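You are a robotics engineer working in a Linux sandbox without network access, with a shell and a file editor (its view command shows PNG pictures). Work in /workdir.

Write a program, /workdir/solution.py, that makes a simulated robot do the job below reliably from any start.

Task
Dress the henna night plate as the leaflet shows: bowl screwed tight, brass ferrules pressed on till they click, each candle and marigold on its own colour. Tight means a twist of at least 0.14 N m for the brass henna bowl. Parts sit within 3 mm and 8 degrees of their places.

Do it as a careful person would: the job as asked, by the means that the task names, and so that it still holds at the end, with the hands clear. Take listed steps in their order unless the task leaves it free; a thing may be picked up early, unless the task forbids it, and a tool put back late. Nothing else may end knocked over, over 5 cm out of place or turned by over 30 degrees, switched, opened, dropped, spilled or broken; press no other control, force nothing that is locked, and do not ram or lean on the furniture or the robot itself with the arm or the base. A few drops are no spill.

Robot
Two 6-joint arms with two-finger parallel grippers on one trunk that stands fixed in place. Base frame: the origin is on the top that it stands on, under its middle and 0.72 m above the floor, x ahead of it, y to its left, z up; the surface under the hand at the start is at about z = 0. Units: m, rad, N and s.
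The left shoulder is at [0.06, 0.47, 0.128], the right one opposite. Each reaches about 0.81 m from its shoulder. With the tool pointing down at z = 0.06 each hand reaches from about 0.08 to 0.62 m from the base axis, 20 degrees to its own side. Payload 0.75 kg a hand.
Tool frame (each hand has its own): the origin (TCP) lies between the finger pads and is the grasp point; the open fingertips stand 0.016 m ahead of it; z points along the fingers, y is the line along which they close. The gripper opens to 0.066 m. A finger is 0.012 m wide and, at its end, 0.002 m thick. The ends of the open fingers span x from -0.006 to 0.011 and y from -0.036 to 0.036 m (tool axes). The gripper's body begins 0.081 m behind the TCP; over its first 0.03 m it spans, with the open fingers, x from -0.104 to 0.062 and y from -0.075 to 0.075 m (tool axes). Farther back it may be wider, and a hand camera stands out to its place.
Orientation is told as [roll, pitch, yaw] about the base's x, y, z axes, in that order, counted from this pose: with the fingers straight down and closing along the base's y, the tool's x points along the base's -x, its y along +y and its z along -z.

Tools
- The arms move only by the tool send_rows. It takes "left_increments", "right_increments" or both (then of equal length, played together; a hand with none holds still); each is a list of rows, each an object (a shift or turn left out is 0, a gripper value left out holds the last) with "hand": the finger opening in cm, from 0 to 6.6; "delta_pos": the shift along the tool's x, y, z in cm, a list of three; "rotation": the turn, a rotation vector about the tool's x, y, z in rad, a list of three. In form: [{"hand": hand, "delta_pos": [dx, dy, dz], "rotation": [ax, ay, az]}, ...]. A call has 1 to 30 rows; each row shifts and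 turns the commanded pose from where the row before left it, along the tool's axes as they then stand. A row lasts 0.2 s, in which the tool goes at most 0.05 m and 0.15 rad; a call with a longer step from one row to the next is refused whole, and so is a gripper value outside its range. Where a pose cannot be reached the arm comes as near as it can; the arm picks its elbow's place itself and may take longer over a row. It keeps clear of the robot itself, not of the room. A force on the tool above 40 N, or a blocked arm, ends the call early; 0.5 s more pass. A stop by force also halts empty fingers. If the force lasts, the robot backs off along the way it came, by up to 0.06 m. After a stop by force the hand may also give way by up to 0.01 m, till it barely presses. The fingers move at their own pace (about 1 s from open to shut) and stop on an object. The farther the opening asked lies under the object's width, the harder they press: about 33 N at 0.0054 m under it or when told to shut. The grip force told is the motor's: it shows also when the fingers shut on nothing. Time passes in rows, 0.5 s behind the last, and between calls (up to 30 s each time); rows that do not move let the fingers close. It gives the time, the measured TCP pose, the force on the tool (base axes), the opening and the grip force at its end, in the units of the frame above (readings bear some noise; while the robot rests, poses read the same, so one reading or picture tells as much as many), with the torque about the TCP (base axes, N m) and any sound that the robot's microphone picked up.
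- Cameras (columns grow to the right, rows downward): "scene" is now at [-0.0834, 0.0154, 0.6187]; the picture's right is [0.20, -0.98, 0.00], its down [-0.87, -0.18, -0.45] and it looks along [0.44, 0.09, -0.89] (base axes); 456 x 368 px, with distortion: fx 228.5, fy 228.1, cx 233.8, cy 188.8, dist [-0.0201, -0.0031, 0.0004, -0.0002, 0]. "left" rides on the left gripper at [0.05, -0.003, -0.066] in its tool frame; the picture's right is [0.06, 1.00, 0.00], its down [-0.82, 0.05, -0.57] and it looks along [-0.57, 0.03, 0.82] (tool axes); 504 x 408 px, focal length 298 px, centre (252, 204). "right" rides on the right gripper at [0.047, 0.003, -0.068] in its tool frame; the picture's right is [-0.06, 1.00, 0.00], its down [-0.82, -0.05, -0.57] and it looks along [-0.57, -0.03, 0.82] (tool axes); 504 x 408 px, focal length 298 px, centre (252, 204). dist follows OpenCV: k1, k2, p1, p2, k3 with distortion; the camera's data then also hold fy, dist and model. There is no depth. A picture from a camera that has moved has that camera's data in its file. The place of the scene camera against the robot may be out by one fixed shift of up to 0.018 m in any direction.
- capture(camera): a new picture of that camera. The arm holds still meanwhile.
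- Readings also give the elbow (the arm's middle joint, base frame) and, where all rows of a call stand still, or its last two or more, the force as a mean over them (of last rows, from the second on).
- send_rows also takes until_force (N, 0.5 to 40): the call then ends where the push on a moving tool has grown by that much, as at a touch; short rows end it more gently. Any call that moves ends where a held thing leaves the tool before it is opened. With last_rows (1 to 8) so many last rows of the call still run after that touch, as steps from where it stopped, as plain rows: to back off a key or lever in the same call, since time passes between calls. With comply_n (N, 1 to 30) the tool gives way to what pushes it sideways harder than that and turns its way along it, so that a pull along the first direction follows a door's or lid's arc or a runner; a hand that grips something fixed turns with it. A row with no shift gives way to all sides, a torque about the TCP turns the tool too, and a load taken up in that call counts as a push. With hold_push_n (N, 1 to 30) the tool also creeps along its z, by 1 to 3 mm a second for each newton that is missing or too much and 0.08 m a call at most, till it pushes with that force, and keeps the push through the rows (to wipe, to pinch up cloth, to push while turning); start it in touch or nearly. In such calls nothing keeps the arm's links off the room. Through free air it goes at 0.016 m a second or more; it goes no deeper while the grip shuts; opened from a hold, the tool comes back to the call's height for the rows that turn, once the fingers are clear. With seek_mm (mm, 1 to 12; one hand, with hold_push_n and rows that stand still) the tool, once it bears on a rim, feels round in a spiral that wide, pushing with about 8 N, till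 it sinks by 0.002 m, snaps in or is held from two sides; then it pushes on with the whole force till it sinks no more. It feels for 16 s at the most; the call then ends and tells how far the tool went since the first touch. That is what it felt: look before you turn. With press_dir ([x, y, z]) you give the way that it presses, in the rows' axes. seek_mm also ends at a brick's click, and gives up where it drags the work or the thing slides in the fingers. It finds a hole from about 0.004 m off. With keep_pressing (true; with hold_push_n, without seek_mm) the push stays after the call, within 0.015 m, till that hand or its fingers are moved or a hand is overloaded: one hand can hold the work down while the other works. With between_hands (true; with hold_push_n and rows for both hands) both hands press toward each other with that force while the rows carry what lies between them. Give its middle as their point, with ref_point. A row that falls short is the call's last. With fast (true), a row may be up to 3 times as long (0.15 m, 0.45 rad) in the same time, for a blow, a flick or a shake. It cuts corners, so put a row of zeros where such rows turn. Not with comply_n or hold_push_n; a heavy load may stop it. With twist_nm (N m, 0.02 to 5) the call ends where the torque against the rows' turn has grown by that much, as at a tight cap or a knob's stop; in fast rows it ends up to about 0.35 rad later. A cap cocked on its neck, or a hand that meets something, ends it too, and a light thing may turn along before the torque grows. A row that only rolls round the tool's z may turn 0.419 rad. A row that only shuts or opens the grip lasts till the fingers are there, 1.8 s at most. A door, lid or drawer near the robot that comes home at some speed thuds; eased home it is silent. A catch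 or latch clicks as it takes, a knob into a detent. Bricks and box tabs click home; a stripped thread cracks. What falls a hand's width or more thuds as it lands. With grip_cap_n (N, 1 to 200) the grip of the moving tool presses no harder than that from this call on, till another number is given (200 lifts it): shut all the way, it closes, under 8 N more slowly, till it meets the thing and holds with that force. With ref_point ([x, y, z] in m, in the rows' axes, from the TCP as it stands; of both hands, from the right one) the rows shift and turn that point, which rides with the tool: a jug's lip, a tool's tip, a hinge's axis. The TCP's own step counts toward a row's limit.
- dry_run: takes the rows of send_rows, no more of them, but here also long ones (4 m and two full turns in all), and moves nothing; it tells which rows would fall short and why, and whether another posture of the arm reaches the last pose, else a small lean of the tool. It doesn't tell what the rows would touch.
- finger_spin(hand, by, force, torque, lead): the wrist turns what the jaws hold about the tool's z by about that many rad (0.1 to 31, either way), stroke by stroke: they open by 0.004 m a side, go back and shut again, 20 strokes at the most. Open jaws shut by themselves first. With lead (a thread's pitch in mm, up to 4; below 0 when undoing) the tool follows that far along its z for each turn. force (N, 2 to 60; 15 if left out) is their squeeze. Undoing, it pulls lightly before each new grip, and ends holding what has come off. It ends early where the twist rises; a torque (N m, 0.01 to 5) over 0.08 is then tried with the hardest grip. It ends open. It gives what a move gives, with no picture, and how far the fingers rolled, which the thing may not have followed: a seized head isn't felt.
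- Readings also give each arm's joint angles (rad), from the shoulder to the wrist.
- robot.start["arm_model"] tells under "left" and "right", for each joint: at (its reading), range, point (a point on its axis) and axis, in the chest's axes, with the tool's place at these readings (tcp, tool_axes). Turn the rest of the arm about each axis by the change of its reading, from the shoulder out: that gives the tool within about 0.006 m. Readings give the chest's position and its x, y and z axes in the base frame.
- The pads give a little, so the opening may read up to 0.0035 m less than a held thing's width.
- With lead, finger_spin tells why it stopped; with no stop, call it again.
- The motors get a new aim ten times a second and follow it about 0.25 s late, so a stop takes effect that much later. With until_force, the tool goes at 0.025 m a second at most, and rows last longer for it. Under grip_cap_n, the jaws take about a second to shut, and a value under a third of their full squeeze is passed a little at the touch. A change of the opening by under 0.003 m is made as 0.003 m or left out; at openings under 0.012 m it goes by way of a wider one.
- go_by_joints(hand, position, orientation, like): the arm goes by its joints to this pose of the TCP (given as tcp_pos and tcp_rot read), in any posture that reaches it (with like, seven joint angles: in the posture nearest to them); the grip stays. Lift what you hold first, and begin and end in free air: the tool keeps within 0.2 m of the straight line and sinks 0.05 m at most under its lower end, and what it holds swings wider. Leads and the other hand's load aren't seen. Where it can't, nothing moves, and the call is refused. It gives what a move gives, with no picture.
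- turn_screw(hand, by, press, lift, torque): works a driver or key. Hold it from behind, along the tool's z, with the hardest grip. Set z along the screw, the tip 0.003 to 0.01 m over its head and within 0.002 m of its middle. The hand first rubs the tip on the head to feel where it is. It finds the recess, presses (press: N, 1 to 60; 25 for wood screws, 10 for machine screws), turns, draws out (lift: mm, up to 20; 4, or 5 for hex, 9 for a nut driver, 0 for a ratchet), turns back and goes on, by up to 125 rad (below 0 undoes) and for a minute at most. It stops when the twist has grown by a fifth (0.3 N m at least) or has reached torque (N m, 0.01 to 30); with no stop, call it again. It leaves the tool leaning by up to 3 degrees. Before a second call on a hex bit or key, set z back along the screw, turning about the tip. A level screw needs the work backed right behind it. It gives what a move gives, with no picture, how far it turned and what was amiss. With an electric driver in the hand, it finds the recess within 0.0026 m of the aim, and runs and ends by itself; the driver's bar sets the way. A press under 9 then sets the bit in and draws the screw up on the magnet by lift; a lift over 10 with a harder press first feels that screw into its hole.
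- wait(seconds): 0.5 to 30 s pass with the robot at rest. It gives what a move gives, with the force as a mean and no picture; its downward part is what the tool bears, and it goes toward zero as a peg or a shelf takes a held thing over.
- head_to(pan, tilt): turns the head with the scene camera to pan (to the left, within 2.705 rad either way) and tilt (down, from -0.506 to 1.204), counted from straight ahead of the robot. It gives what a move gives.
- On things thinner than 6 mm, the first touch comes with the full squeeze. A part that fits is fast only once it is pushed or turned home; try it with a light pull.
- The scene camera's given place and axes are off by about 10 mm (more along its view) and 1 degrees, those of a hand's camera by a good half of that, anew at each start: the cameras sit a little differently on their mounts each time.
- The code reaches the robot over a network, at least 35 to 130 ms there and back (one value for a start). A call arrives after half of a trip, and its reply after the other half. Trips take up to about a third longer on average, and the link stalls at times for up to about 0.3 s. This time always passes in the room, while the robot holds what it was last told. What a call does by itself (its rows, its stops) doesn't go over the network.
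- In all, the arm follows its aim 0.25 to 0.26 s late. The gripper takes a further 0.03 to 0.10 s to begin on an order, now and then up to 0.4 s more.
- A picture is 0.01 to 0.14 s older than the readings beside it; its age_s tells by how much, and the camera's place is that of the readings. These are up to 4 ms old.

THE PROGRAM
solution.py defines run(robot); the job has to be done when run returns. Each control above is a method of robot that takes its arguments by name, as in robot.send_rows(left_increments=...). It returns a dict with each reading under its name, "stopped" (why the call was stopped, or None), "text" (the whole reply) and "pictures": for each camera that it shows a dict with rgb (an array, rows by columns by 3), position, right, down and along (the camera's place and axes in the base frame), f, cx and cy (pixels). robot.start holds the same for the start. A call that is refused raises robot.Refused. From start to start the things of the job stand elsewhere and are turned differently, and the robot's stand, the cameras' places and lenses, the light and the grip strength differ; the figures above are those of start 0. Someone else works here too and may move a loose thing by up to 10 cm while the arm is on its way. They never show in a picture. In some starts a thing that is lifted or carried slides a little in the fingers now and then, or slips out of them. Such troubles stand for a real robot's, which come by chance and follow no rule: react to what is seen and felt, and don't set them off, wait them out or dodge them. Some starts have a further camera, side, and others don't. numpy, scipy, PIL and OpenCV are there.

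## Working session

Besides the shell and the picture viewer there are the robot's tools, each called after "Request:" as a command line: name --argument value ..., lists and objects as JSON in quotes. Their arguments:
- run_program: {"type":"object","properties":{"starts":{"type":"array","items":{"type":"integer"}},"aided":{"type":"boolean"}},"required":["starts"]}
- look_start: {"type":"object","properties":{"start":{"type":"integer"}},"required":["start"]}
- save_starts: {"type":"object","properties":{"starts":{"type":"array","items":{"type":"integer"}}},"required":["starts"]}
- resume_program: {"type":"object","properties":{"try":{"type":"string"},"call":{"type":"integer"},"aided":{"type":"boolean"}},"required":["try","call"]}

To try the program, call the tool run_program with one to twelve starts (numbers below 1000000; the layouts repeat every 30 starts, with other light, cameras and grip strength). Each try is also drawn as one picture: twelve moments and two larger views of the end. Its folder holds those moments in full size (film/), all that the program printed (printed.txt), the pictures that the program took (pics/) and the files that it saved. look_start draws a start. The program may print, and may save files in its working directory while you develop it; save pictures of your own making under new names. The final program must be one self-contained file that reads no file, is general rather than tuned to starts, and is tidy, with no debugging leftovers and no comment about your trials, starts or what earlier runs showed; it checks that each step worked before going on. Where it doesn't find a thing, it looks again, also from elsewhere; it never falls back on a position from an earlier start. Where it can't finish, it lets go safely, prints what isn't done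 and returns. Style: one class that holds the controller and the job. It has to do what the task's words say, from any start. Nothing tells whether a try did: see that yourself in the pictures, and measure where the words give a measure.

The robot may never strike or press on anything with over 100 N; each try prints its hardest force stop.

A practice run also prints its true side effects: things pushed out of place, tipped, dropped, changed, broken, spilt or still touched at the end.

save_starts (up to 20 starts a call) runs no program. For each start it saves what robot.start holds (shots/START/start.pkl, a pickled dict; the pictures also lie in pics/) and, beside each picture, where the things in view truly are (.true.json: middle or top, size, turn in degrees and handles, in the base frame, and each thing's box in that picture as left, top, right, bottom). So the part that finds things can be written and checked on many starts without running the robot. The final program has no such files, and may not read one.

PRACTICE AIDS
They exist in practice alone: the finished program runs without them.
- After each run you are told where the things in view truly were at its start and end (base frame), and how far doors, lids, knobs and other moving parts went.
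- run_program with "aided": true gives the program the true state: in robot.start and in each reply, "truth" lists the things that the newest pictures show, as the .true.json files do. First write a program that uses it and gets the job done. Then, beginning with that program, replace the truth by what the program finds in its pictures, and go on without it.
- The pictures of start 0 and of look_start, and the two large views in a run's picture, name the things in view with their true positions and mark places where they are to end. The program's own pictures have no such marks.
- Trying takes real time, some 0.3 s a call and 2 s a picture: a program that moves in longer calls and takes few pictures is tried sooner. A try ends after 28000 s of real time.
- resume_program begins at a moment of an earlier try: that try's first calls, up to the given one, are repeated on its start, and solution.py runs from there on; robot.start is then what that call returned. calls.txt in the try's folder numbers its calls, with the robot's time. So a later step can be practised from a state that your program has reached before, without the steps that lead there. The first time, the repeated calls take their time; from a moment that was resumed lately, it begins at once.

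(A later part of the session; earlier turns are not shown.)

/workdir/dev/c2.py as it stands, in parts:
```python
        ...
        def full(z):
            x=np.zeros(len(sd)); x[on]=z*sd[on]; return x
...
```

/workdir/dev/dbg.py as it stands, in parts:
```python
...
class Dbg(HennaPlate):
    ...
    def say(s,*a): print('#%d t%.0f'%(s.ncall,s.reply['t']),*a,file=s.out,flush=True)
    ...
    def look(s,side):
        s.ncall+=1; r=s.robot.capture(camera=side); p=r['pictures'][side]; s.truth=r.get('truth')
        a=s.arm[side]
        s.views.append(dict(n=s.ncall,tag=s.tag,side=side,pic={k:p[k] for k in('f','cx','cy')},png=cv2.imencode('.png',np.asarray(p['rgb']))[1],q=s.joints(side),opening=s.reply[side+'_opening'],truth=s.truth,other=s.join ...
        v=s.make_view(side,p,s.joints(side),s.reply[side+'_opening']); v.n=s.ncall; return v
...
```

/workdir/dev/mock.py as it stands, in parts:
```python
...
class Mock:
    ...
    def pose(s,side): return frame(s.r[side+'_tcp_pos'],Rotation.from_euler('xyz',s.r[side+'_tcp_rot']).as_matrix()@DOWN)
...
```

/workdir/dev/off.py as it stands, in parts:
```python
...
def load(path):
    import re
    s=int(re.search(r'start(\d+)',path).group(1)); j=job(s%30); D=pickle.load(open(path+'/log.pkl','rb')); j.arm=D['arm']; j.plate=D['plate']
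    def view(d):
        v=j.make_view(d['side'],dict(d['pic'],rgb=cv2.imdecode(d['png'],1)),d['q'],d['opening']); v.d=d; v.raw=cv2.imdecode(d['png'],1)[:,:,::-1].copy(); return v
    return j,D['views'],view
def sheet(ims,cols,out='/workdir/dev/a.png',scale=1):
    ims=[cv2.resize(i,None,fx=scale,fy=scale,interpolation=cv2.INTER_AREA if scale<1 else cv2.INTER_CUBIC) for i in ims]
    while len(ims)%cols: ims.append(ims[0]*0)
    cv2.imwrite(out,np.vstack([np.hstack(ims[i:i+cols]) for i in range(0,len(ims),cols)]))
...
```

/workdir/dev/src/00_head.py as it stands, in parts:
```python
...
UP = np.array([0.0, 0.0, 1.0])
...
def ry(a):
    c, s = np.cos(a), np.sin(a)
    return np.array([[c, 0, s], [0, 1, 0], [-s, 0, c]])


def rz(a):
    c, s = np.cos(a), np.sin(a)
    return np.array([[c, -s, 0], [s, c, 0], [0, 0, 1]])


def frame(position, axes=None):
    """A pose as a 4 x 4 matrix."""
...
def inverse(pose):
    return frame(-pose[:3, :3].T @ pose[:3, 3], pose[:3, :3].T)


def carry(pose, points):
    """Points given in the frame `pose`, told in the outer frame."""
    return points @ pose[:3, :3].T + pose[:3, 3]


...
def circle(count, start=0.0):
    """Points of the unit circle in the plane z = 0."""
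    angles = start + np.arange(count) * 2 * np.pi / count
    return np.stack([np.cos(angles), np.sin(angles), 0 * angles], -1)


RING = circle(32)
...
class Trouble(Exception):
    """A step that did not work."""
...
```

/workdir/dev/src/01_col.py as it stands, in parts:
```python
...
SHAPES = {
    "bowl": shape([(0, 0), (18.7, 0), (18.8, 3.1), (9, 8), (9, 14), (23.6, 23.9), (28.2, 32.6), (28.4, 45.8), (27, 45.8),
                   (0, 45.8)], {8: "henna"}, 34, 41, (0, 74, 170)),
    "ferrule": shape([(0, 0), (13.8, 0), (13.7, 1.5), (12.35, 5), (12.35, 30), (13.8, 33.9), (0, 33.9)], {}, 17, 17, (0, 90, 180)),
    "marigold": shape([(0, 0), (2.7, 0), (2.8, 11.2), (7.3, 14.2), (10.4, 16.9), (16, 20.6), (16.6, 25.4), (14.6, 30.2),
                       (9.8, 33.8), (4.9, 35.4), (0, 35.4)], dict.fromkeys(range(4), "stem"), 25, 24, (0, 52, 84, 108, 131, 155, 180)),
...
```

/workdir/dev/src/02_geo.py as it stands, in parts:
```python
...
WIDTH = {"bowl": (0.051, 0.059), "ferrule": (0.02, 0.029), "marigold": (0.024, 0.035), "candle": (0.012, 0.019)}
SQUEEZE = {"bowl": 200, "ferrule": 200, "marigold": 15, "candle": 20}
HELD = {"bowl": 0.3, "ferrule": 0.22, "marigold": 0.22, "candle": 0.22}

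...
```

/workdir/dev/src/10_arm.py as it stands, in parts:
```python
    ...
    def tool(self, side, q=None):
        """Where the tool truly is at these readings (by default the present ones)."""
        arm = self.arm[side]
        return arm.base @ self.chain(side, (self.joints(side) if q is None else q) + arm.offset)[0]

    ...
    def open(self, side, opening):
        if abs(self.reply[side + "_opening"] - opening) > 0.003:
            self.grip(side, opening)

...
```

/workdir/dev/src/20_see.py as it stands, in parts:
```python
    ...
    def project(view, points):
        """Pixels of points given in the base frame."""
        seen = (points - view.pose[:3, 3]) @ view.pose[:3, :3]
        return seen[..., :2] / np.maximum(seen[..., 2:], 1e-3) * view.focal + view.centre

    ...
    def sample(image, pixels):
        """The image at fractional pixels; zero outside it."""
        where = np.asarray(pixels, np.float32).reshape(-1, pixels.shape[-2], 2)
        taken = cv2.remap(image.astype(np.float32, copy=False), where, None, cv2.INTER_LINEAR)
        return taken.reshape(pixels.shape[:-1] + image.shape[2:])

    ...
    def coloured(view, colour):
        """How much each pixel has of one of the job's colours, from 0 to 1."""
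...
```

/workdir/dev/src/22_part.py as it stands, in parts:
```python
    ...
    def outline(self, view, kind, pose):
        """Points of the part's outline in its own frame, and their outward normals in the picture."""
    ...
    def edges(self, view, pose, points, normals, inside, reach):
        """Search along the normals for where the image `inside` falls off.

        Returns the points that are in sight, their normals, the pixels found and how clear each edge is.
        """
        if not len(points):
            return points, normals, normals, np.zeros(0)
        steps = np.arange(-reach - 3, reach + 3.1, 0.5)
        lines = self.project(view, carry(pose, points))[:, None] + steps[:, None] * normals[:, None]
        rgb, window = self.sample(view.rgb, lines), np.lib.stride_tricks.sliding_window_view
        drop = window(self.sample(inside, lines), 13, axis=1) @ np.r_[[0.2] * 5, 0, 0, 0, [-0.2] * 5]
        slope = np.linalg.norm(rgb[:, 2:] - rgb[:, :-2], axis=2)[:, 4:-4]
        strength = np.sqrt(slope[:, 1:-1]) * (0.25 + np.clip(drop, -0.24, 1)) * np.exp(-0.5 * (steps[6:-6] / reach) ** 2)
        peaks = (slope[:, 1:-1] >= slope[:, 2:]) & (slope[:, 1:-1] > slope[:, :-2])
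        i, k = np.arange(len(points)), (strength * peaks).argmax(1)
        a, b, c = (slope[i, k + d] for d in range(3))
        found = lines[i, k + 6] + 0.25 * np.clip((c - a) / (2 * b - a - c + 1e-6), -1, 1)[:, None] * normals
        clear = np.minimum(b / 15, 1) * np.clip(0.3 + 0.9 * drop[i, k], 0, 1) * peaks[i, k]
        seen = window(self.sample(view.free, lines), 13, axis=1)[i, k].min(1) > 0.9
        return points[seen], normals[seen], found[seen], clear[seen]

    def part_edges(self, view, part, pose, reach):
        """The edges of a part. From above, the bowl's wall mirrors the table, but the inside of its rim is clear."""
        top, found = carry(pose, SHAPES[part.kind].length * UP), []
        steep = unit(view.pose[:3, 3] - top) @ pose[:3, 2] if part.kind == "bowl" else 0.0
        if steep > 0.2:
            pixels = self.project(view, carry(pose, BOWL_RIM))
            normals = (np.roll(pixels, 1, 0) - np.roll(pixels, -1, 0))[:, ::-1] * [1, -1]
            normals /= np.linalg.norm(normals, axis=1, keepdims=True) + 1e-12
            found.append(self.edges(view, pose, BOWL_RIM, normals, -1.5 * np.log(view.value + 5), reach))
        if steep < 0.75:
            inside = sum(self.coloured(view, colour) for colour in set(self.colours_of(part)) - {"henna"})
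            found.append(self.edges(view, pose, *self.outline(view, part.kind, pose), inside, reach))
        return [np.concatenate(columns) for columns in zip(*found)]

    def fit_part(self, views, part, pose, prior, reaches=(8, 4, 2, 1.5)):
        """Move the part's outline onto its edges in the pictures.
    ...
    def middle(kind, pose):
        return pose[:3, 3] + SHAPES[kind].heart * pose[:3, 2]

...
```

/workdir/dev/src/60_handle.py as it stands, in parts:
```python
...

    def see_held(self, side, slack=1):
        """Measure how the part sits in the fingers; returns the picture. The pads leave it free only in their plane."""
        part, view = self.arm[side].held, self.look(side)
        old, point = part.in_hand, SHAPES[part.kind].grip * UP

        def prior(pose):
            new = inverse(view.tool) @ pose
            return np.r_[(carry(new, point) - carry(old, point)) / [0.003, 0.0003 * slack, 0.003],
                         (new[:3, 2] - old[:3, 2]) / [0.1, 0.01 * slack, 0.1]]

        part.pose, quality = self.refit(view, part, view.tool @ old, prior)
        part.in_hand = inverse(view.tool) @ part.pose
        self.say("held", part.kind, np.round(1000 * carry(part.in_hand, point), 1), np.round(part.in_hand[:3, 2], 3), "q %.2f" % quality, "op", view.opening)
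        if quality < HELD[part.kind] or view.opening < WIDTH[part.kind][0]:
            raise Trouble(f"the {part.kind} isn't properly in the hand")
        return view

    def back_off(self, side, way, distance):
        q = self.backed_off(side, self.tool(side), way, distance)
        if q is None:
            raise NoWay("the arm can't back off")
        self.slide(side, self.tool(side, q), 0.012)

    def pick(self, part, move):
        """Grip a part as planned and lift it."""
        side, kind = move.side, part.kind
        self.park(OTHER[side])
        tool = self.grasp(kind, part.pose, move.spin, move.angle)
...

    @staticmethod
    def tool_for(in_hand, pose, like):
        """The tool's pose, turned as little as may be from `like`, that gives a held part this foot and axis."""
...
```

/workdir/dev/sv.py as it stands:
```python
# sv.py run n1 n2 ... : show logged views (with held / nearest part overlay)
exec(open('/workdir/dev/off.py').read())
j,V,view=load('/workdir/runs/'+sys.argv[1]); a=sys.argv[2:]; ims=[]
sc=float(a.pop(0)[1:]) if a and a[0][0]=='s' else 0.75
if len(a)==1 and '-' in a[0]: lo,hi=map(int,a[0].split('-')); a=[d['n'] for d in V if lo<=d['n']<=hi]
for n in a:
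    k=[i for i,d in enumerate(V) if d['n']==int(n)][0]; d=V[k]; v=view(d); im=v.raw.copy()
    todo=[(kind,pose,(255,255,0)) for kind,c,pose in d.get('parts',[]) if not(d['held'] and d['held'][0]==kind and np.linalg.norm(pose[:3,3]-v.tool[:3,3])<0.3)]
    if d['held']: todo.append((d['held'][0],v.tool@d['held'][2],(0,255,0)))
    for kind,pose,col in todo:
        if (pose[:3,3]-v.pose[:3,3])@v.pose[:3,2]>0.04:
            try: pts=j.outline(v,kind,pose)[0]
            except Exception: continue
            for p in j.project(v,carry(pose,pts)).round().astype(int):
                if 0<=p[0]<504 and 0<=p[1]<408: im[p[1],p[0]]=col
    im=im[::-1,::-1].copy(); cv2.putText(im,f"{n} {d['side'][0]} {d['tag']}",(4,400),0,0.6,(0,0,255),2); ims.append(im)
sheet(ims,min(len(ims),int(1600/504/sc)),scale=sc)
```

View /workdir/dev/b.png

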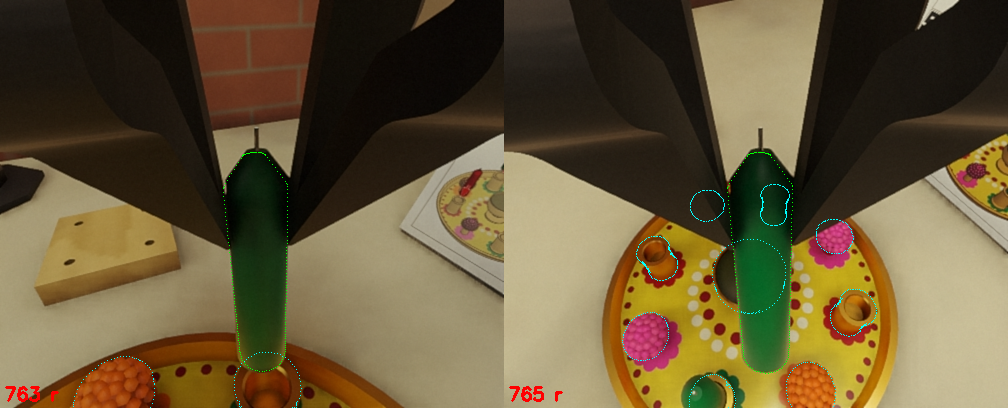

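```bash
cd /workdir && for s in 0 2 3 4; do echo "start $s: $(grep -E " sunk | plan " runs/027_start$s/dbg.txt | awk '/ plan /{k=substr($4,1,1); if($NF=="None") printf " %s",k; next} {printf "."}')"; done; grep -B45 "TROUBLE the candle doesn't go" runs/027_start3/dbg.txt | grep -v TEXT | cut -c1-130| sed 's/array//g; s/  */ /g'
```

```text
start 0:  b. f f. f... f. f... f.
start 2:  b. f... f... f.. f... f... f... f... f. f.
start 3:  b. f. f... f....... f....... f. m m. m. m. m.. c....... c. c. c.. c.
start 4:  b b... f... f... f... f. m. m. m. m. c. c c. c. c.
#968 t1513 plate [-0.3 0.1 -0.1] moved 0.3 15
#972 t1517 over rel [ 0.3 0.9 36.3] [0.1 0. ] F [4.0, 10.8, -0.4] 
#973 t1518 z33.8 rel [-0.1 -0. 35. ] [0.2 0.3] F [1.8, 0.6, 7.0] 
#974 t1518 z31.4 rel [-0.9 -0.8 34.7] [0.4 0.6] F [0.9, 2.1, 9.6] 
#975 t1518 held candle [3.3 0.1 7.9] [-0.315 0.007 -0.949] q 0.46 op 0.0167
#975 t1518 plate [ 0.1 -0.2 -0.1] moved 0.3 16
#975 t1518 sunk rel [-0.3 -0.4 35.1] [ 0.1 -0.1] F [0.9, 2.1, 9.6] 
#977 t1520 over rel [ 0.4 -0.9 41.8] [-0. 0.1] F [1.3, -0.5, -5.1] 
#978 t1520 held candle [3.3 0.1 8. ] [-0.329 0.006 -0.944] q 0.47 op 0.0167
#978 t1520 plate [-0.3 0.2 0.1] moved 0.4 15
#979 t1522 over rel [ 0.5 -0.9 36.9] [0.1 0.1] F [4.6, 9.6, -1.2] 
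#980 t1522 z34.2 rel [ 0.3 -0.9 35. ] [0.4 0.2] F [1.0, 0.6, 6.0] 
#981 t1523 z31.6 rel [-1. -2.1 34.8] [0.5 0.6] F [0.1, 1.3, 8.9] 
#982 t1523 held candle [3.8 0.1 7.3] [-0.336 0.009 -0.942] q 0.47 op 0.0167
#982 t1523 plate [ 0.1 -0.2 0.1] moved 0.4 15
#982 t1523 sunk rel [-0.1 -1.2 35.2] [0.4 0.2] F [0.1, 1.3, 8.9] 
#984 t1525 over rel [-0.4 1.2 41.3] [0. 0.1] F [4.9, 9.5, -0.6] 
#985 t1525 held candle [3.7 0.1 7.5] [-0.351 0.009 -0.936] q 0.48 op 0.0167
#985 t1525 plate [ 0.2 0.2 -0.1] moved 0.2 16
#990 t1530 over rel [-0.2 0.6 36.5] [ 0.2 -0.1] F [1.0, 2.2, -4.4] 
#991 t1530 z34.0 rel [-1.7 0.4 35.3] [0.3 0.3] F [0.5, 1.3, 6.7] 
#992 t1531 z31.5 rel [-2.2 -0.4 35.2] [0.3 0.5] F [-0.4, 0.0, 7.5] 
#993 t1531 held candle [3.9 0.1 7.3] [-0.36 0.01 -0.933] q 0.50 op 0.0167
#993 t1531 plate [ 0. -0.1 -0.1] moved 0.3 17
#993 t1531 sunk rel [-1.7 0.1 35.5] [0.1 0. ] F [-0.4, 0.0, 7.5] 
#995 t1533 over rel [-0.8 -1.4 41.4] [-0.1 0.1] F [-3.8, -8.2, -1.4] 
#996 t1533 held candle [3.6 0.1 7.8] [-0.383 0.009 -0.924] q 0.51 op 0.0167
#996 t1533 plate [0.2 0.2 0.1] moved 0.3 15
#1001 t1538 over rel [-2.6 -1.5 37.1] [0.1 0. ] F [0.9, 2.1, -4.0] 
#1002 t1539 z34.4 rel [-3. -1.6 34.3] [0.3 0.3] F [0.2, 1.1, 4.3] 
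#1003 t1540 z31.7 rel [-2.9 -3. 32.6] [0.5 0.8] F [1.8, 3.5, 3.7] 
#1004 t1540 z29.0 rel [-3.3 -3. 28.4] [0.4 0.5] F [0.7, 2.3, 3.5] 
#1005 t1541 z24.9 rel [-2.9 -3. 25.1] [0.3 0.5] F [0.3, 0.8, 4.2] 
#1006 t1542 z21.4 rel [-3.5 -3.8 24.9] [0.6 0.8] F [-0.9, -0.7, 11.5] 
#1007 t1542 held candle [3.8 0.1 7.4] [-0.368 0.009 -0.93 ] q 0.50 op 0.0167
#1007 t1542 plate [ 0.1 -0. 0. ] moved 0.3 16
#1007 t1542 sunk rel [-3.7 -4. 25.1] [1.2 1.5] F [-0.9, -0.7, 11.5] 
#1009 t1544 over rel [ 1.5 1.9 40.3] [0.1 0. ] F [0.0, 1.4, -6.2] 
#1010 t1544 held candle [3.8 0.1 7.5] [-0.369 0.006 -0.93 ] q 0.52 op 0.0167
#1010 t1544 plate [-0.2 -0.3 -0.1] moved 0.7 15
#1013 t1547 over rel [ 1.6 1.8 35.9] [-0.1 -0.2] F [4.2, 8.2, -0.4] 
#1014 t1548 z32.4 rel [ 0.8 0.5 35.3] [0.1 0.4] F [-1.1, -0.5, 7.3] 
#1015 t1548 held candle [3.9 0.1 7.3] [-0.377 0.006 -0.926] q 0.49 op 0.0167
#1015 t1548 plate [-0.2 -0.3 0.1] moved 0.6 16
#1015 t1548 sunk rel [ 1.1 0.8 35.4] [-0.2 -0.1] F [-1.1, -0.5, 7.3] 
#1016 t1549 TROUBLE the candle doesn't go into its place
```

```bash
cd /workdir && python3 dev/sv.py 027_start3 s1 978 993 1007
```

```text
(no output)
```

View /workdir/dev/a.png

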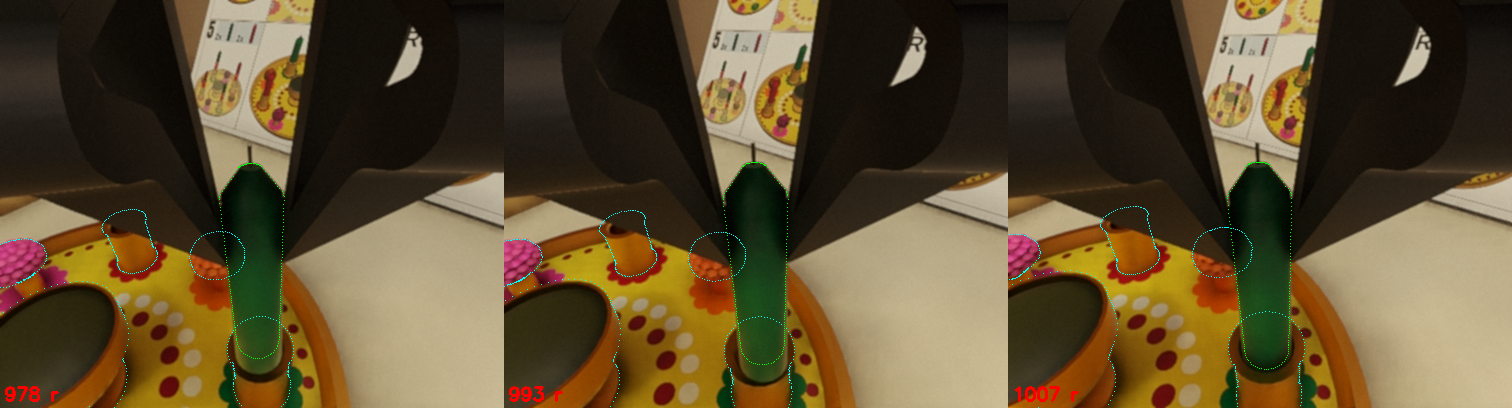

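```bash
cd /workdir && cat dev/zv.py; grep -n "held candle" runs/027_start3/dbg.txt | head -8 | cut -c1-120; cat > dev/t17.py <<'EOF'
exec(open('/workdir/dev/off.py').read())
j,V,view=load('/workdir/runs/'+sys.argv[1]); ims=[];ms=[]
for n in sys.argv[2:]:
    d=[d for d in V if d['n']==int(n)][0]; v=view(d); part=SimpleNamespace(kind=d['held'][0],colour=d['held'][1]); pose=v.tool@d['held'][2]
    c=j.project(v,pose[:3,3]); M=np.array([[3,0,-3*(c[0]-50)],[0,3,-3*(c[1]-50)]],float)
    im=cv2.warpAffine(v.raw,M,(300,300),flags=cv2.INTER_CUBIC); m=cv2.warpAffine((255*j.coloured(v,part.colour)).astype(np.uint8),M,(300,300))
    m=cv2.cvtColor(m,cv2.COLOR_GRAY2BGR)
    for p in j.project(v,carry(pose,j.outline(v,part.kind,pose)[0])): cv2.circle(m,tuple(int(round(x)) for x in M@np.r_[p,1]),1,(0,0,255),-1)
    ims.append(im[::-1,::-1]); ms.append(m[::-1,::-1])
sheet(ims+ms,len(ims))
EOF
python3 dev/t17.py 027_start3 $(grep "held candle" runs/027_start3/dbg.txt | head -4 | sed 's/#\([0-9]*\).*/\1/') 993
```

```text
# zv.py run n... : zoom on the held part, with studs / sockets drawn
exec(open('/workdir/dev/off.py').read())
j,V,view=load('/workdir/runs/'+sys.argv[1]); ims=[]
for n in sys.argv[2:]:
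    k=[i for i,d in enumerate(V) if d['n']==int(n)][0]; d=V[k]; v=view(d); j.plate=d['plate']; pl=j.see_plate(v)
    if pl is not None: j.plate=pl
    kind,col,ih=d['held']; part=SimpleNamespace(kind=kind,colour=col,in_hand=ih,pose=None); j.arm[v.side].held=part; j.look=lambda s:v; j.say=lambda *a:print(n,*a)
    try: j.see_held(v.side)
    except Trouble as e: print(e)
    S=3; size=75; c=j.project(v,carry(part.pose,0.008*UP)); M=np.array([[S,0,-S*(c[0]-size)],[0,S,-S*(c[1]-size)]],float)
    im=cv2.warpAffine(v.raw,M,(2*size*S,)*2,flags=cv2.INTER_CUBIC); im=(255*(im/255)**0.7).astype(np.uint8)
    def dots(P,col):
        for p in j.project(v,P): cv2.circle(im,tuple(int(round(x)) for x in M@np.r_[p,1]),1,col,-1)
    dots(carry(part.pose,j.outline(v,kind,part.pose)[0]),(255,255,0))
    pts,nn,px,w=j.part_edges(v,part,part.pose,2)
    for p,ww in zip(px,w): cv2.circle(im,tuple(int(round(x)) for x in M@np.r_[p,1]),1,(0,0,255) if ww>0.5 else (255,0,255),-1)
    at=FLOWERS[np.linalg.norm(carry(j.plate,FLOWERS)-part.pose[:3,3],axis=1).argmin()]
    r={'ferrule':0.003,'marigold':0.0035,'candle':0.0138,'bowl':0.003}[kind]
    dots(carry(j.plate,at+r*RING[::2]+ENTRY[kind]*UP),(0,255,0))
    im=im[::-1,::-1].copy(); cv2.putText(im,n,(4,20),0,0.6,(0,0,255),2); ims.append(im)
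sheet(ims,min(len(ims),4))
598:#948 t1496 held candle [3.6 0.1 7.8] [-0.29   0.003 -0.957] q 0.47 op 0.0167
599:#950 t1501 held candle [3.1 0.1 8.5] [-0.291 -0.001 -0.957] q 0.46 op 0.0167
602:#952 t1502 held candle [3.  0.1 8.5] [-0.287 -0.    -0.958] q 0.45 op 0.0167
607:#956 t1505 held candle [3.  0.1 8.4] [-0.284  0.001 -0.959] q 0.39 op 0.0167
611:#960 t1508 held candle [3.  0.1 8.5] [-0.292 -0.    -0.956] q 0.40 op 0.0167
616:#965 t1511 held candle [3.1 0.1 8.2] [-0.3    0.004 -0.954] q 0.45 op 0.0167
620:#968 t1513 held candle [3.2 0.1 8.2] [-0.304  0.004 -0.953] q 0.45 op 0.0167
625:#975 t1518 held candle [3.3 0.1 7.9] [-0.315  0.007 -0.949] q 0.46 op 0.0167
```

View /workdir/dev/a.png

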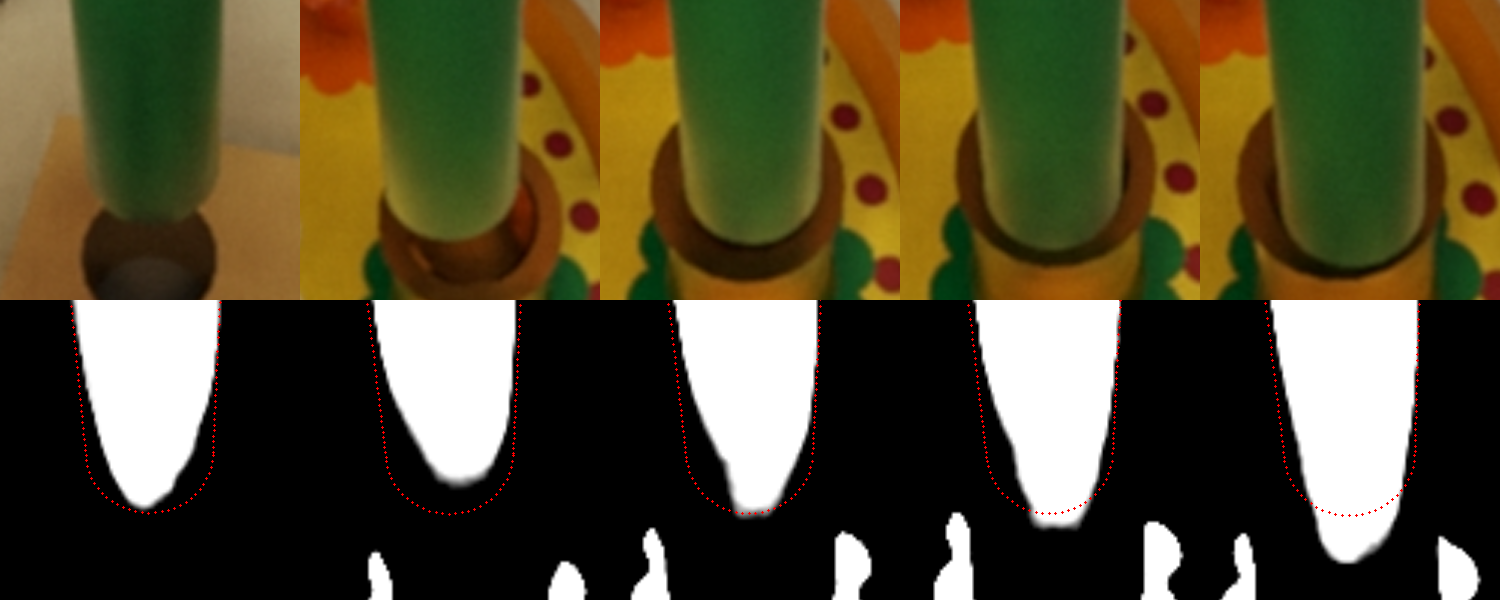

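```bash
cd /workdir && cp -r dev/src dev/src_bak2 && cat > dev/t18.py <<'EOF'
# in-hand fit from perturbed priors: spread of the foot
exec(open('/workdir/dev/off.py').read())
kinds=sys.argv[1].split(','); step=int(sys.argv[2]); res={}
ims=[]
for run in sys.argv[3:]:
  j,V,view=load('/workdir/runs/'+run); j.say=lambda *a:None
  W=[d for d in V if d['held'] and d['held'][0] in kinds and d['opening']>0.01][::step]
  for d in W:
    v=view(d); j.plate=d['plate']; kind,col,ih=d['held']; g=carry(ih,SHAPES[kind].grip*UP); feet=[]; poses=[]
    for a,dz in ((0,0),(0.08,0),(-0.08,0),(0.17,0),(-0.17,0),(0,0.004),(0,-0.004)):
        P=frame(g+dz*ih[:3,2],ry(a))@frame(-g)@ih
        part=SimpleNamespace(kind=kind,colour=col,in_hand=P,pose=None,place=None); j.arm[v.side].held=part; j.look=lambda s:v
        try: j.see_held(v.side); feet.append(part.in_hand[:3,3]); poses.append(part.pose)
        except Trouble: feet.append(np.full(3,1.0)); poses.append(v.tool@P)
    feet=np.array(feet); med=np.median(feet,0); e=feet-med; e-=0.6*np.outer(e@ih[:3,2],ih[:3,2]); e=1000*np.linalg.norm(e,axis=1)
    res.setdefault((kind,col),[]).append(e)
    if (e>1.5).sum()>=2 and len(ims)<12:
        c=j.project(v,carry(poses[0],0.01*UP)); M=np.array([[2,0,-2*(c[0]-65)],[0,2,-2*(c[1]-65)]],float); im=cv2.warpAffine(v.raw,M,(260,260),flags=cv2.INTER_CUBIC)
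        for pose,cl in ((poses[e.argmax()],(0,0,255)),(poses[e.argmin()],(255,255,0))):
            for p in j.project(v,carry(pose,j.outline(v,kind,pose)[0])): cv2.circle(im,tuple(int(round(x)) for x in M@np.r_[p,1]),1,cl,-1)
        im=im[::-1,::-1].copy(); cv2.putText(im,run[-2:]+' %d'%d['n'],(4,20),0,0.6,(0,0,255),2); ims.append(im)
for k,E in res.items():
    E=np.array(E); print(k,len(E),'median',np.median(E,0).round(2),'>1mm',(E>1).mean(0).round(2),'>2mm',(E>2).mean(0).round(2))
if ims: sheet(ims,min(6,len(ims)))
EOF
time python3 dev/t18.py candle 2 026_start1 027_start3 027_start4
```

```text
('candle', 'green') 30 median [0.22 0.8  2.02 5.06 3.79 1.46 0.61] >1mm [0.1  0.43 0.73 0.87 1.   0.63 0.37] >2mm [0.03 0.37 0.53 0.8  0.9  0.3  0.2 ]
('candle', 'red') 17 median [0.04 0.15 0.05 9.14 4.7  1.1  0.18] >1mm [0.   0.18 0.29 1.   0.94 0.59 0.12] >2mm [0.   0.18 0.24 1.   0.82 0.29 0.  ]
real	0m9.696s
user	0m9.662s
sys	0m0.173s
```

```bash
cd /workdir && cat > dev/t19.py <<'EOF'
exec(open('/workdir/dev/off.py').read())
ims=[];hs=[]
for run in ('026_start1','027_start3','027_start4'):
  j,V,view=load('/workdir/runs/'+run)
  for col in ('red','green'):
    W=[d for d in V if d['held'] and d['held'][:2]==('candle',col)]
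    for d in W[1:3] if col=='red' else W[1:2]:
        v=view(d); pose=v.tool@d['held'][2]; c=j.project(v,pose[:3,3]); M=np.array([[2,0,-2*(c[0]-42)],[0,2,-2*(c[1]-45)]],float)
        im=cv2.warpAffine(v.raw,M,(168,220),flags=cv2.INTER_CUBIC); ims.append(im[::-1,::-1])
        h=(v.hue-30+180)%360-180; h=np.clip(np.abs(h)/(30 if col=='red' else 60),0,1)*(np.sign(h)==(-1 if col=='red' else 1))
        hs.append(cv2.cvtColor(cv2.warpAffine((255*h).astype(np.uint8),M,(168,220)),cv2.COLOR_GRAY2BGR)[::-1,::-1])
sheet(ims+hs,len(ims))
EOF
python3 dev/t19.py
```

```text
(no output)
```

View /workdir/dev/a.png

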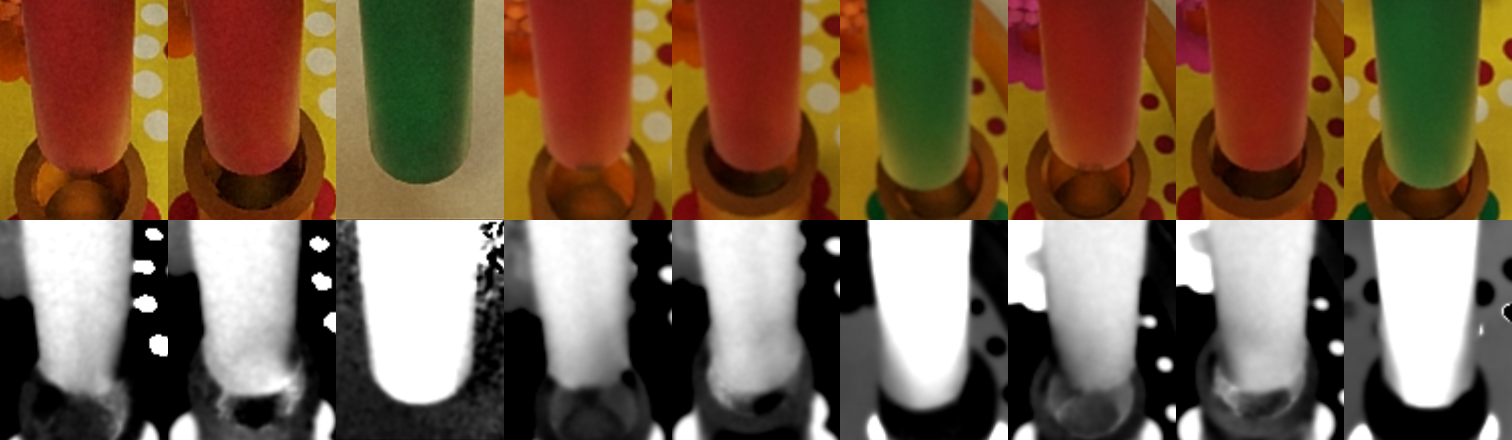

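```bash
cd /workdir && time python3 dev/t18.py ferrule,marigold,bowl 3 026_start1 027_start3 027_start4 027_start2
```

```text
('ferrule', 'brass') 65 median [0.02 0.14 0.16 0.35 0.35 0.09 0.08] >1mm [0.03 0.06 0.03 0.12 0.05 0.31 0.22] >2mm [0.03 0.   0.   0.09 0.   0.22 0.14]
('marigold', 'pink') 10 median [0.04 0.07 0.09 0.71 0.27 0.46 0.09] >1mm [0.1 0.2 0.4 0.5 0.4 0.4 0.1] >2mm [0.  0.  0.1 0.4 0.4 0.1 0.1]
('marigold', 'orange') 11 median [0.01 0.58 0.09 0.9  0.29 1.2  0.11] >1mm [0.18 0.45 0.09 0.45 0.45 0.55 0.27] >2mm [0.18 0.36 0.09 0.36 0.18 0.36 0.27]
('bowl', 'brass') 6 median [0.09 0.17 0.17 0.28 0.38 0.26 0.22] >1mm [0.   0.   0.   0.   0.17 0.17 0.  ] >2mm [0. 0. 0. 0. 0. 0. 0.]
real	0m16.773s
user	0m16.860s
sys	0m0.132s
```

View /workdir/dev/a.png

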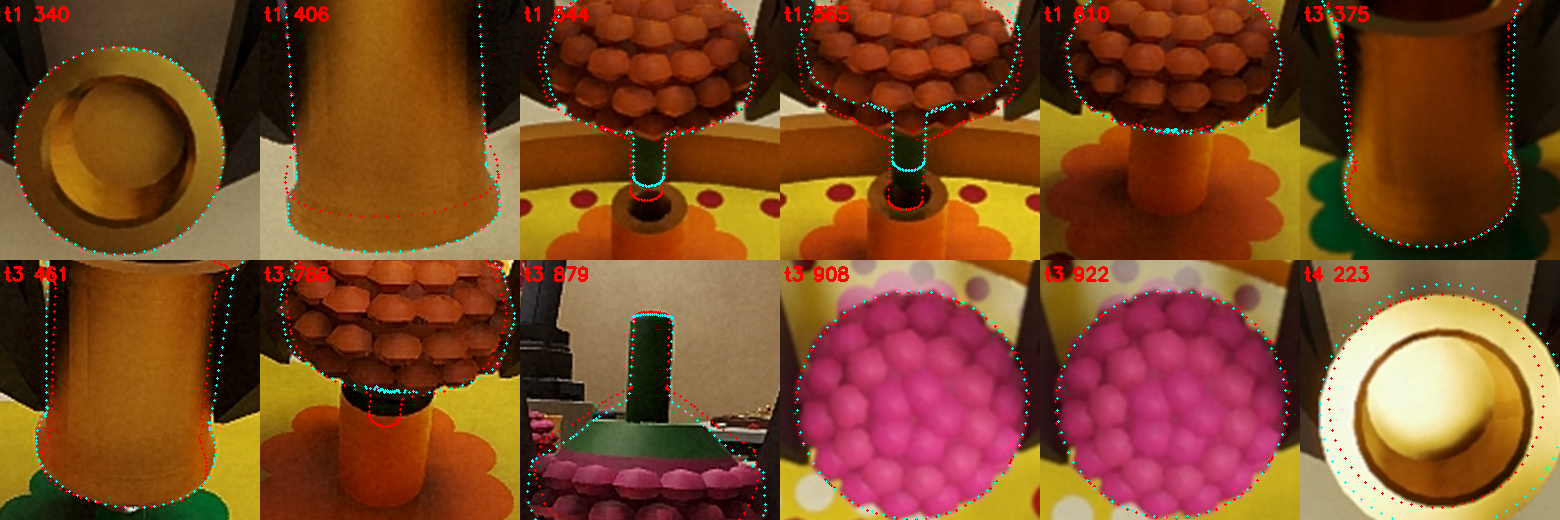

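```bash
cd /workdir && python3 - <<'EOF'
import re
p='dev/src/22_part.py'; s=open(p).read()
s=s.replace("""        strength = np.sqrt(slope[:, 1:-1]) * (0.25 + np.clip(drop, -0.24, 1)) * np.exp(-0.5 * (steps[6:-6] / reach) ** 2)
""","""        strength = (np.minimum(np.sqrt(slope), slope / 4)[:, 1:-1] * (0.25 + np.clip(drop, -0.24, 1))
                    * np.exp(-0.5 * (steps[6:-6] / reach) ** 2))
""")
s=s.replace("""    @staticmethod
    def lowest(kind, pose):""","""    def blemish(self, view, pose):
        \"\"\"The sharpest change of colour down the lower end of a candle at this pose. True wax shows none.\"\"\"
        eye = carry(inverse(pose), view.pose[:3, 3])
        front = SHAPES["candle"].radius * RING[np.arange(-3, 4)] @ rz(np.arctan2(eye[1], eye[0])).T
        rings = front + np.arange(0.002, 0.028, 0.001)[:, None, None] * UP
        colours = self.sample(view.rgb, self.project(view, carry(pose, rings))).mean(1)
        return np.linalg.norm(colours[2:] - colours[:-2], axis=1).max()

    @staticmethod
    def lowest(kind, pose):""")
open(p,'w').write(s)
p='dev/src/60_handle.py'; s=open(p).read()
a=s.index("    def see_held"); b=s.index("    def back_off")
s=s[:a]+'''    def see_held(self, side, slack=1):
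        """Measure how the part sits in the fingers; returns the picture. The pads leave it free only in their plane."""
        part, view = self.arm[side].held, self.look(side)
        old, point = part.in_hand, SHAPES[part.kind].grip * UP
        pinched = carry(old, point)

        def prior(pose):
            new = inverse(view.tool) @ pose
            return np.r_[(carry(new, point) - pinched) / [0.003, 0.0003 * slack, 0.003],
                         (new[:3, 2] - old[:3, 2]) / [0.12, 0.01 * slack, 0.12]]

        def worth(found):
            flaw = np.clip(self.blemish(view, found[0]) / 100 - 0.12, 0, 0.2) if part.kind == "candle" else 0
            return found[1] - flaw - 0.004 * np.sum(prior(found[0]) ** 2)

        fits = [self.fit_part([view], part, view.tool @ old, prior, (3, 2, 1.5))]
        for swing, slide in SLIPS:
            start = frame(pinched + slide * old[:3, 2], ry(swing)) @ frame(-pinched) @ old
            fits.append(self.fit_part([view], part, view.tool @ start, prior, (9, 4, 2, 1.5)))
        pose, quality = max(fits, key=worth)
        self.say("held", part.kind, np.round(1000 * carry(inverse(view.tool) @ pose, point), 1), np.round((inverse(view.tool) @ pose)[:3, 2], 3), "q %.2f" % quality, "op", view.opening)
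        if quality < HELD[part.kind] or view.opening < WIDTH[part.kind][0]:
            raise Trouble(f"the {part.kind} isn't properly in the hand")
        part.pose, part.in_hand = pose, inverse(view.tool) @ pose
        return view

'''+s[b:]
open(p,'w').write(s)
p='dev/src/02_geo.py'; s=open(p).read()
s=s.replace('''HELD = {''','''SLIPS = [(swing, 0) for swing in (0, -0.1, 0.1, -0.2, 0.2, -0.33, 0.33)] + [(0, slide) for slide in (-0.004, 0.004, -0.008)]
HELD = {''')
open(p,'w').write(s)
EOF
time python3 dev/t18.py candle 2 026_start1 027_start3 027_start4
```

```text
('candle', 'green') 30 median [0.11 0.09 0.08 0.16 0.26 1.02 0.29] >1mm [0.1  0.07 0.23 0.2  0.37 0.5  0.4 ] >2mm [0.07 0.07 0.2  0.1  0.27 0.3  0.3 ]
('candle', 'red') 17 median [0.02 0.06 0.04 0.11 0.15 0.34 1.6 ] >1mm [0.06 0.12 0.06 0.18 0.29 0.41 0.53] >2mm [0.   0.06 0.06 0.12 0.12 0.24 0.47]
real	0m44.996s
user	0m44.819s
sys	0m0.132s
```

View /workdir/dev/a.png

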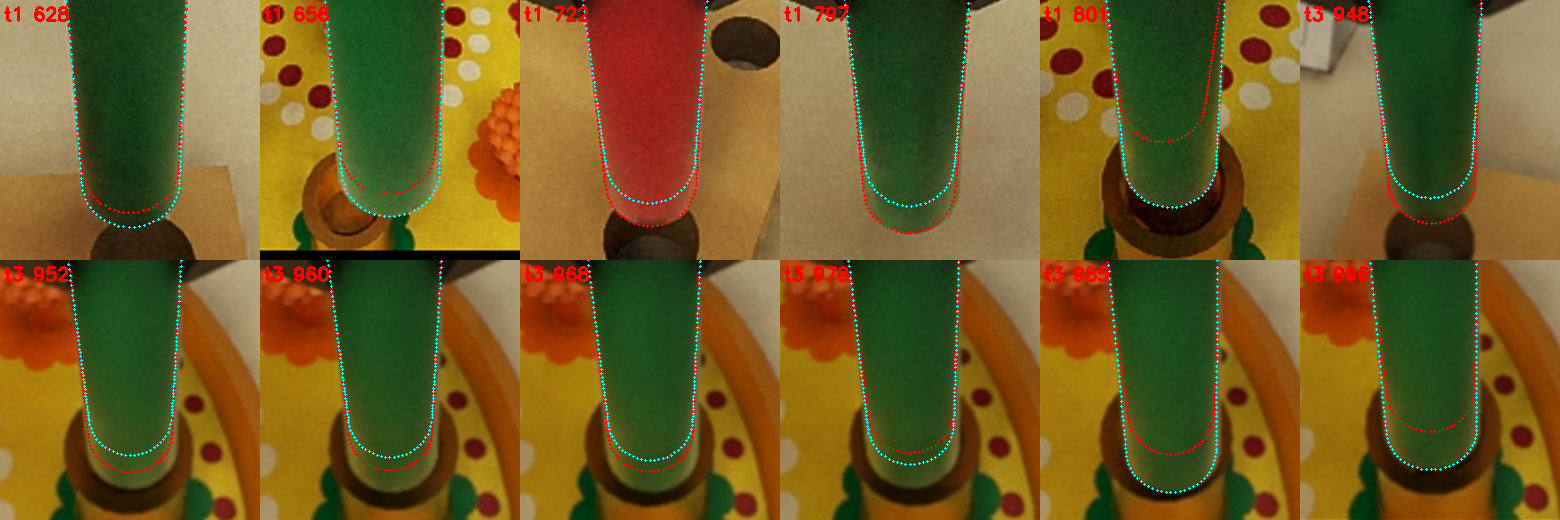

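```bash
cd /workdir && cat > dev/t20.py <<'EOF'
exec(open('/workdir/dev/off.py').read())
ims=[]
for a in sys.argv[1:]:
    run,n=a.split(':'); j,V,view=load('/workdir/runs/'+run); j.say=lambda *a:print(*a)
    d=[d for d in V if d['n']==int(n)][0]; v=view(d); j.plate=d['plate']; kind,col,ih=d['held']
    part=SimpleNamespace(kind=kind,colour=col,in_hand=ih,pose=v.tool@ih,place=None); j.arm[v.side].held=part; j.look=lambda s:v
    try: j.see_held(v.side)
    except Trouble as e: print(e)
    S=2.4; c=j.project(v,j.middle(kind,part.pose)); M=np.array([[S,0,-S*(c[0]-60)],[0,S,-S*(c[1]-135)]],float)
    im=cv2.warpAffine(v.raw,M,(int(120*S),int(290*S)),flags=cv2.INTER_CUBIC); im=(255*(im/255)**0.7).astype(np.uint8)
    for p in j.project(v,carry(part.pose,j.outline(v,kind,part.pose)[0])): cv2.circle(im,tuple(int(round(x)) for x in M@np.r_[p,1]),0,(255,255,0),-1)
    pts,nn,px,w=j.part_edges(v,part,part.pose,2)
    for p,ww in zip(px,w): cv2.circle(im,tuple(int(round(x)) for x in M@np.r_[p,1]),1,(0,0,255) if ww>0.5 else (255,0,255) if ww>0.2 else (255,0,0),-1)
    ims.append(im[::-1,::-1])
sheet(ims,len(ims))
EOF
python3 dev/t20.py 026_start1:797 026_start1:722 027_start3:948 027_start3:952 027_start4:763
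```

```text
held candle [4.8 0.3 8.7] [-0.215  0.003 -0.977] q 0.47 op 0.0166
held candle [4.2 0.4 9.1] [-0.225  0.014 -0.974] q 0.73 op 0.0166
held candle [3.9 0.1 7.1] [-0.262  0.001 -0.965] q 0.49 op 0.0167
held candle [3.3 0.1 7.5] [-0.247  0.003 -0.969] q 0.49 op 0.0167
held candle [ 5.7  0.5 11.3] [-0.436  0.015 -0.9  ] q 0.43 op 0.0168
```

View /workdir/dev/a.png

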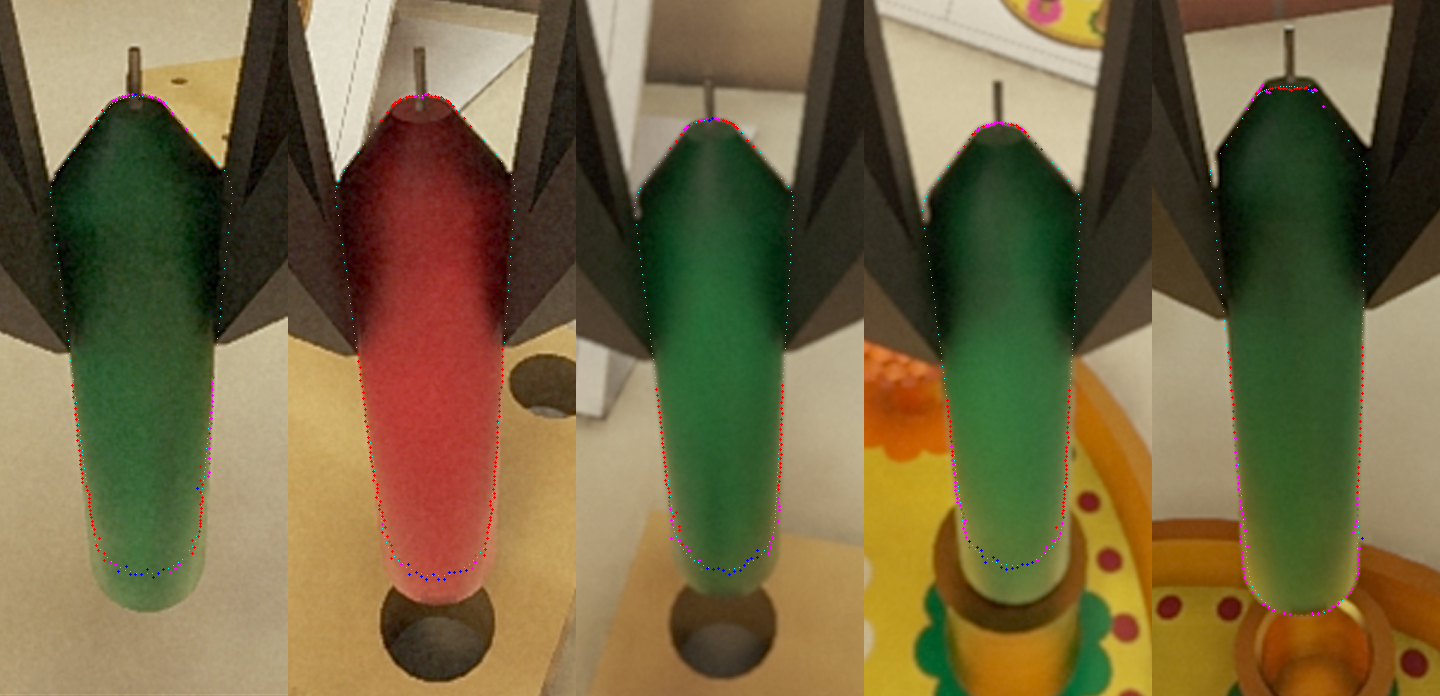

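```bash
cd /workdir && python3 - <<'EOF'
p='dev/src/22_part.py'; s=open(p).read()
s=s.replace('''        """Search along the normals for where the image `inside` falls off.
''','''        """Search along the normals for where the image `inside` falls off or, without one, for any sharp edge.
''')
s=s.replace("""        drop = window(self.sample(inside, lines), 13, axis=1) @ np.r_[[0.2] * 5, 0, 0, 0, [-0.2] * 5]
        slope = np.linalg.norm(rgb[:, 2:] - rgb[:, :-2], axis=2)[:, 4:-4]
""","""        slope = np.linalg.norm(rgb[:, 2:] - rgb[:, :-2], axis=2)[:, 4:-4]
        drop = (np.minimum(slope[:, 1:-1] / 15 - 0.6, 0.8) if inside is None
                else window(self.sample(inside, lines), 13, axis=1) @ np.r_[[0.2] * 5, 0, 0, 0, [-0.2] * 5])
""")
s=s.replace('''        """The edges of a part. From above, the bowl's wall mirrors the table, but the inside of its rim is clear."""
''','''        """The edges of a part.

        From above, the bowl's wall mirrors the table, but the inside of its rim is clear. A candle in the hand
        is seen at so flat an angle that it loses its colour towards its edges.
        """
        if part.kind == "candle" and part is self.arm[view.side].held:
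            return self.edges(view, pose, *self.outline(view, part.kind, pose), None, reach)
''')
open(p,'w').write(s)
EOF
time python3 dev/t18.py candle 2 026_start1 027_start3 027_start4; cp dev/a.png dev/b.png;python3 dev/t20.py 026_start1:797 026_start1:722 027_start3:948 027_start3:952 027_start4:763
```

```text
('candle', 'green') 30 median [0.01 0.03 0.03 0.1  0.07 0.11 0.11] >1mm [0.   0.   0.   0.03 0.   0.07 0.  ] >2mm [0. 0. 0. 0. 0. 0. 0.]
('candle', 'red') 17 median [0.01 0.04 0.03 0.08 0.08 0.16 0.11] >1mm [0.06 0.   0.12 0.   0.06 0.18 0.12] >2mm [0.   0.   0.   0.   0.06 0.12 0.  ]
held candle [ 4.3  0.4 10.6] [-0.325  0.002 -0.946] q 0.88 op 0.0166
held candle [ 3.2  0.3 11.3] [-0.32   0.012 -0.947] q 0.79 op 0.0166
held candle [2.7 0.  9.9] [-0.368  0.    -0.93 ] q 0.76 op 0.0167
held candle [ 2.3  0.  10.5] [-0.378 -0.001 -0.926] q 0.82 op 0.0167
held candle [ 5.1  0.3 10.4] [-0.45   0.003 -0.893] q 0.85 op 0.0168
real	0m39.177s
user	0m39.155s
sys	0m0.112s
```

View /workdir/dev/b.png

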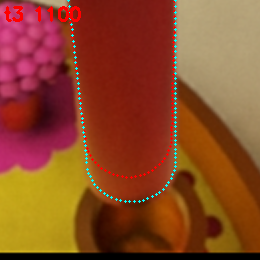

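```bash
cd /workdir && time python3 dev/t18.py ferrule,marigold,bowl 3 026_start1 027_start3 027_start4 027_start2
```

```text
('ferrule', 'brass') 65 median [0.01 0.12 0.13 0.25 0.26 0.03 0.05] >1mm [0.02 0.08 0.   0.06 0.   0.02 0.02] >2mm [0.   0.02 0.   0.05 0.   0.02 0.  ]
('marigold', 'pink') 10 median [0.03 0.05 0.16 0.07 0.16 0.08 0.22] >1mm [0.1 0.2 0.2 0.3 0.3 0.2 0.1] >2mm [0.  0.  0.  0.2 0.2 0.  0.1]
('marigold', 'orange') 11 median [0.06 0.02 0.11 0.1  0.05 0.09 0.17] >1mm [0.   0.09 0.   0.09 0.18 0.18 0.09] >2mm [0.   0.   0.   0.   0.   0.09 0.09]
('bowl', 'brass') 6 median [0.   0.11 0.1  0.21 0.26 0.28 0.32] >1mm [0. 0. 0. 0. 0. 0. 0.] >2mm [0. 0. 0. 0. 0. 0. 0.]
real	1m20.729s
user	1m20.347s
sys	0m0.162s
```

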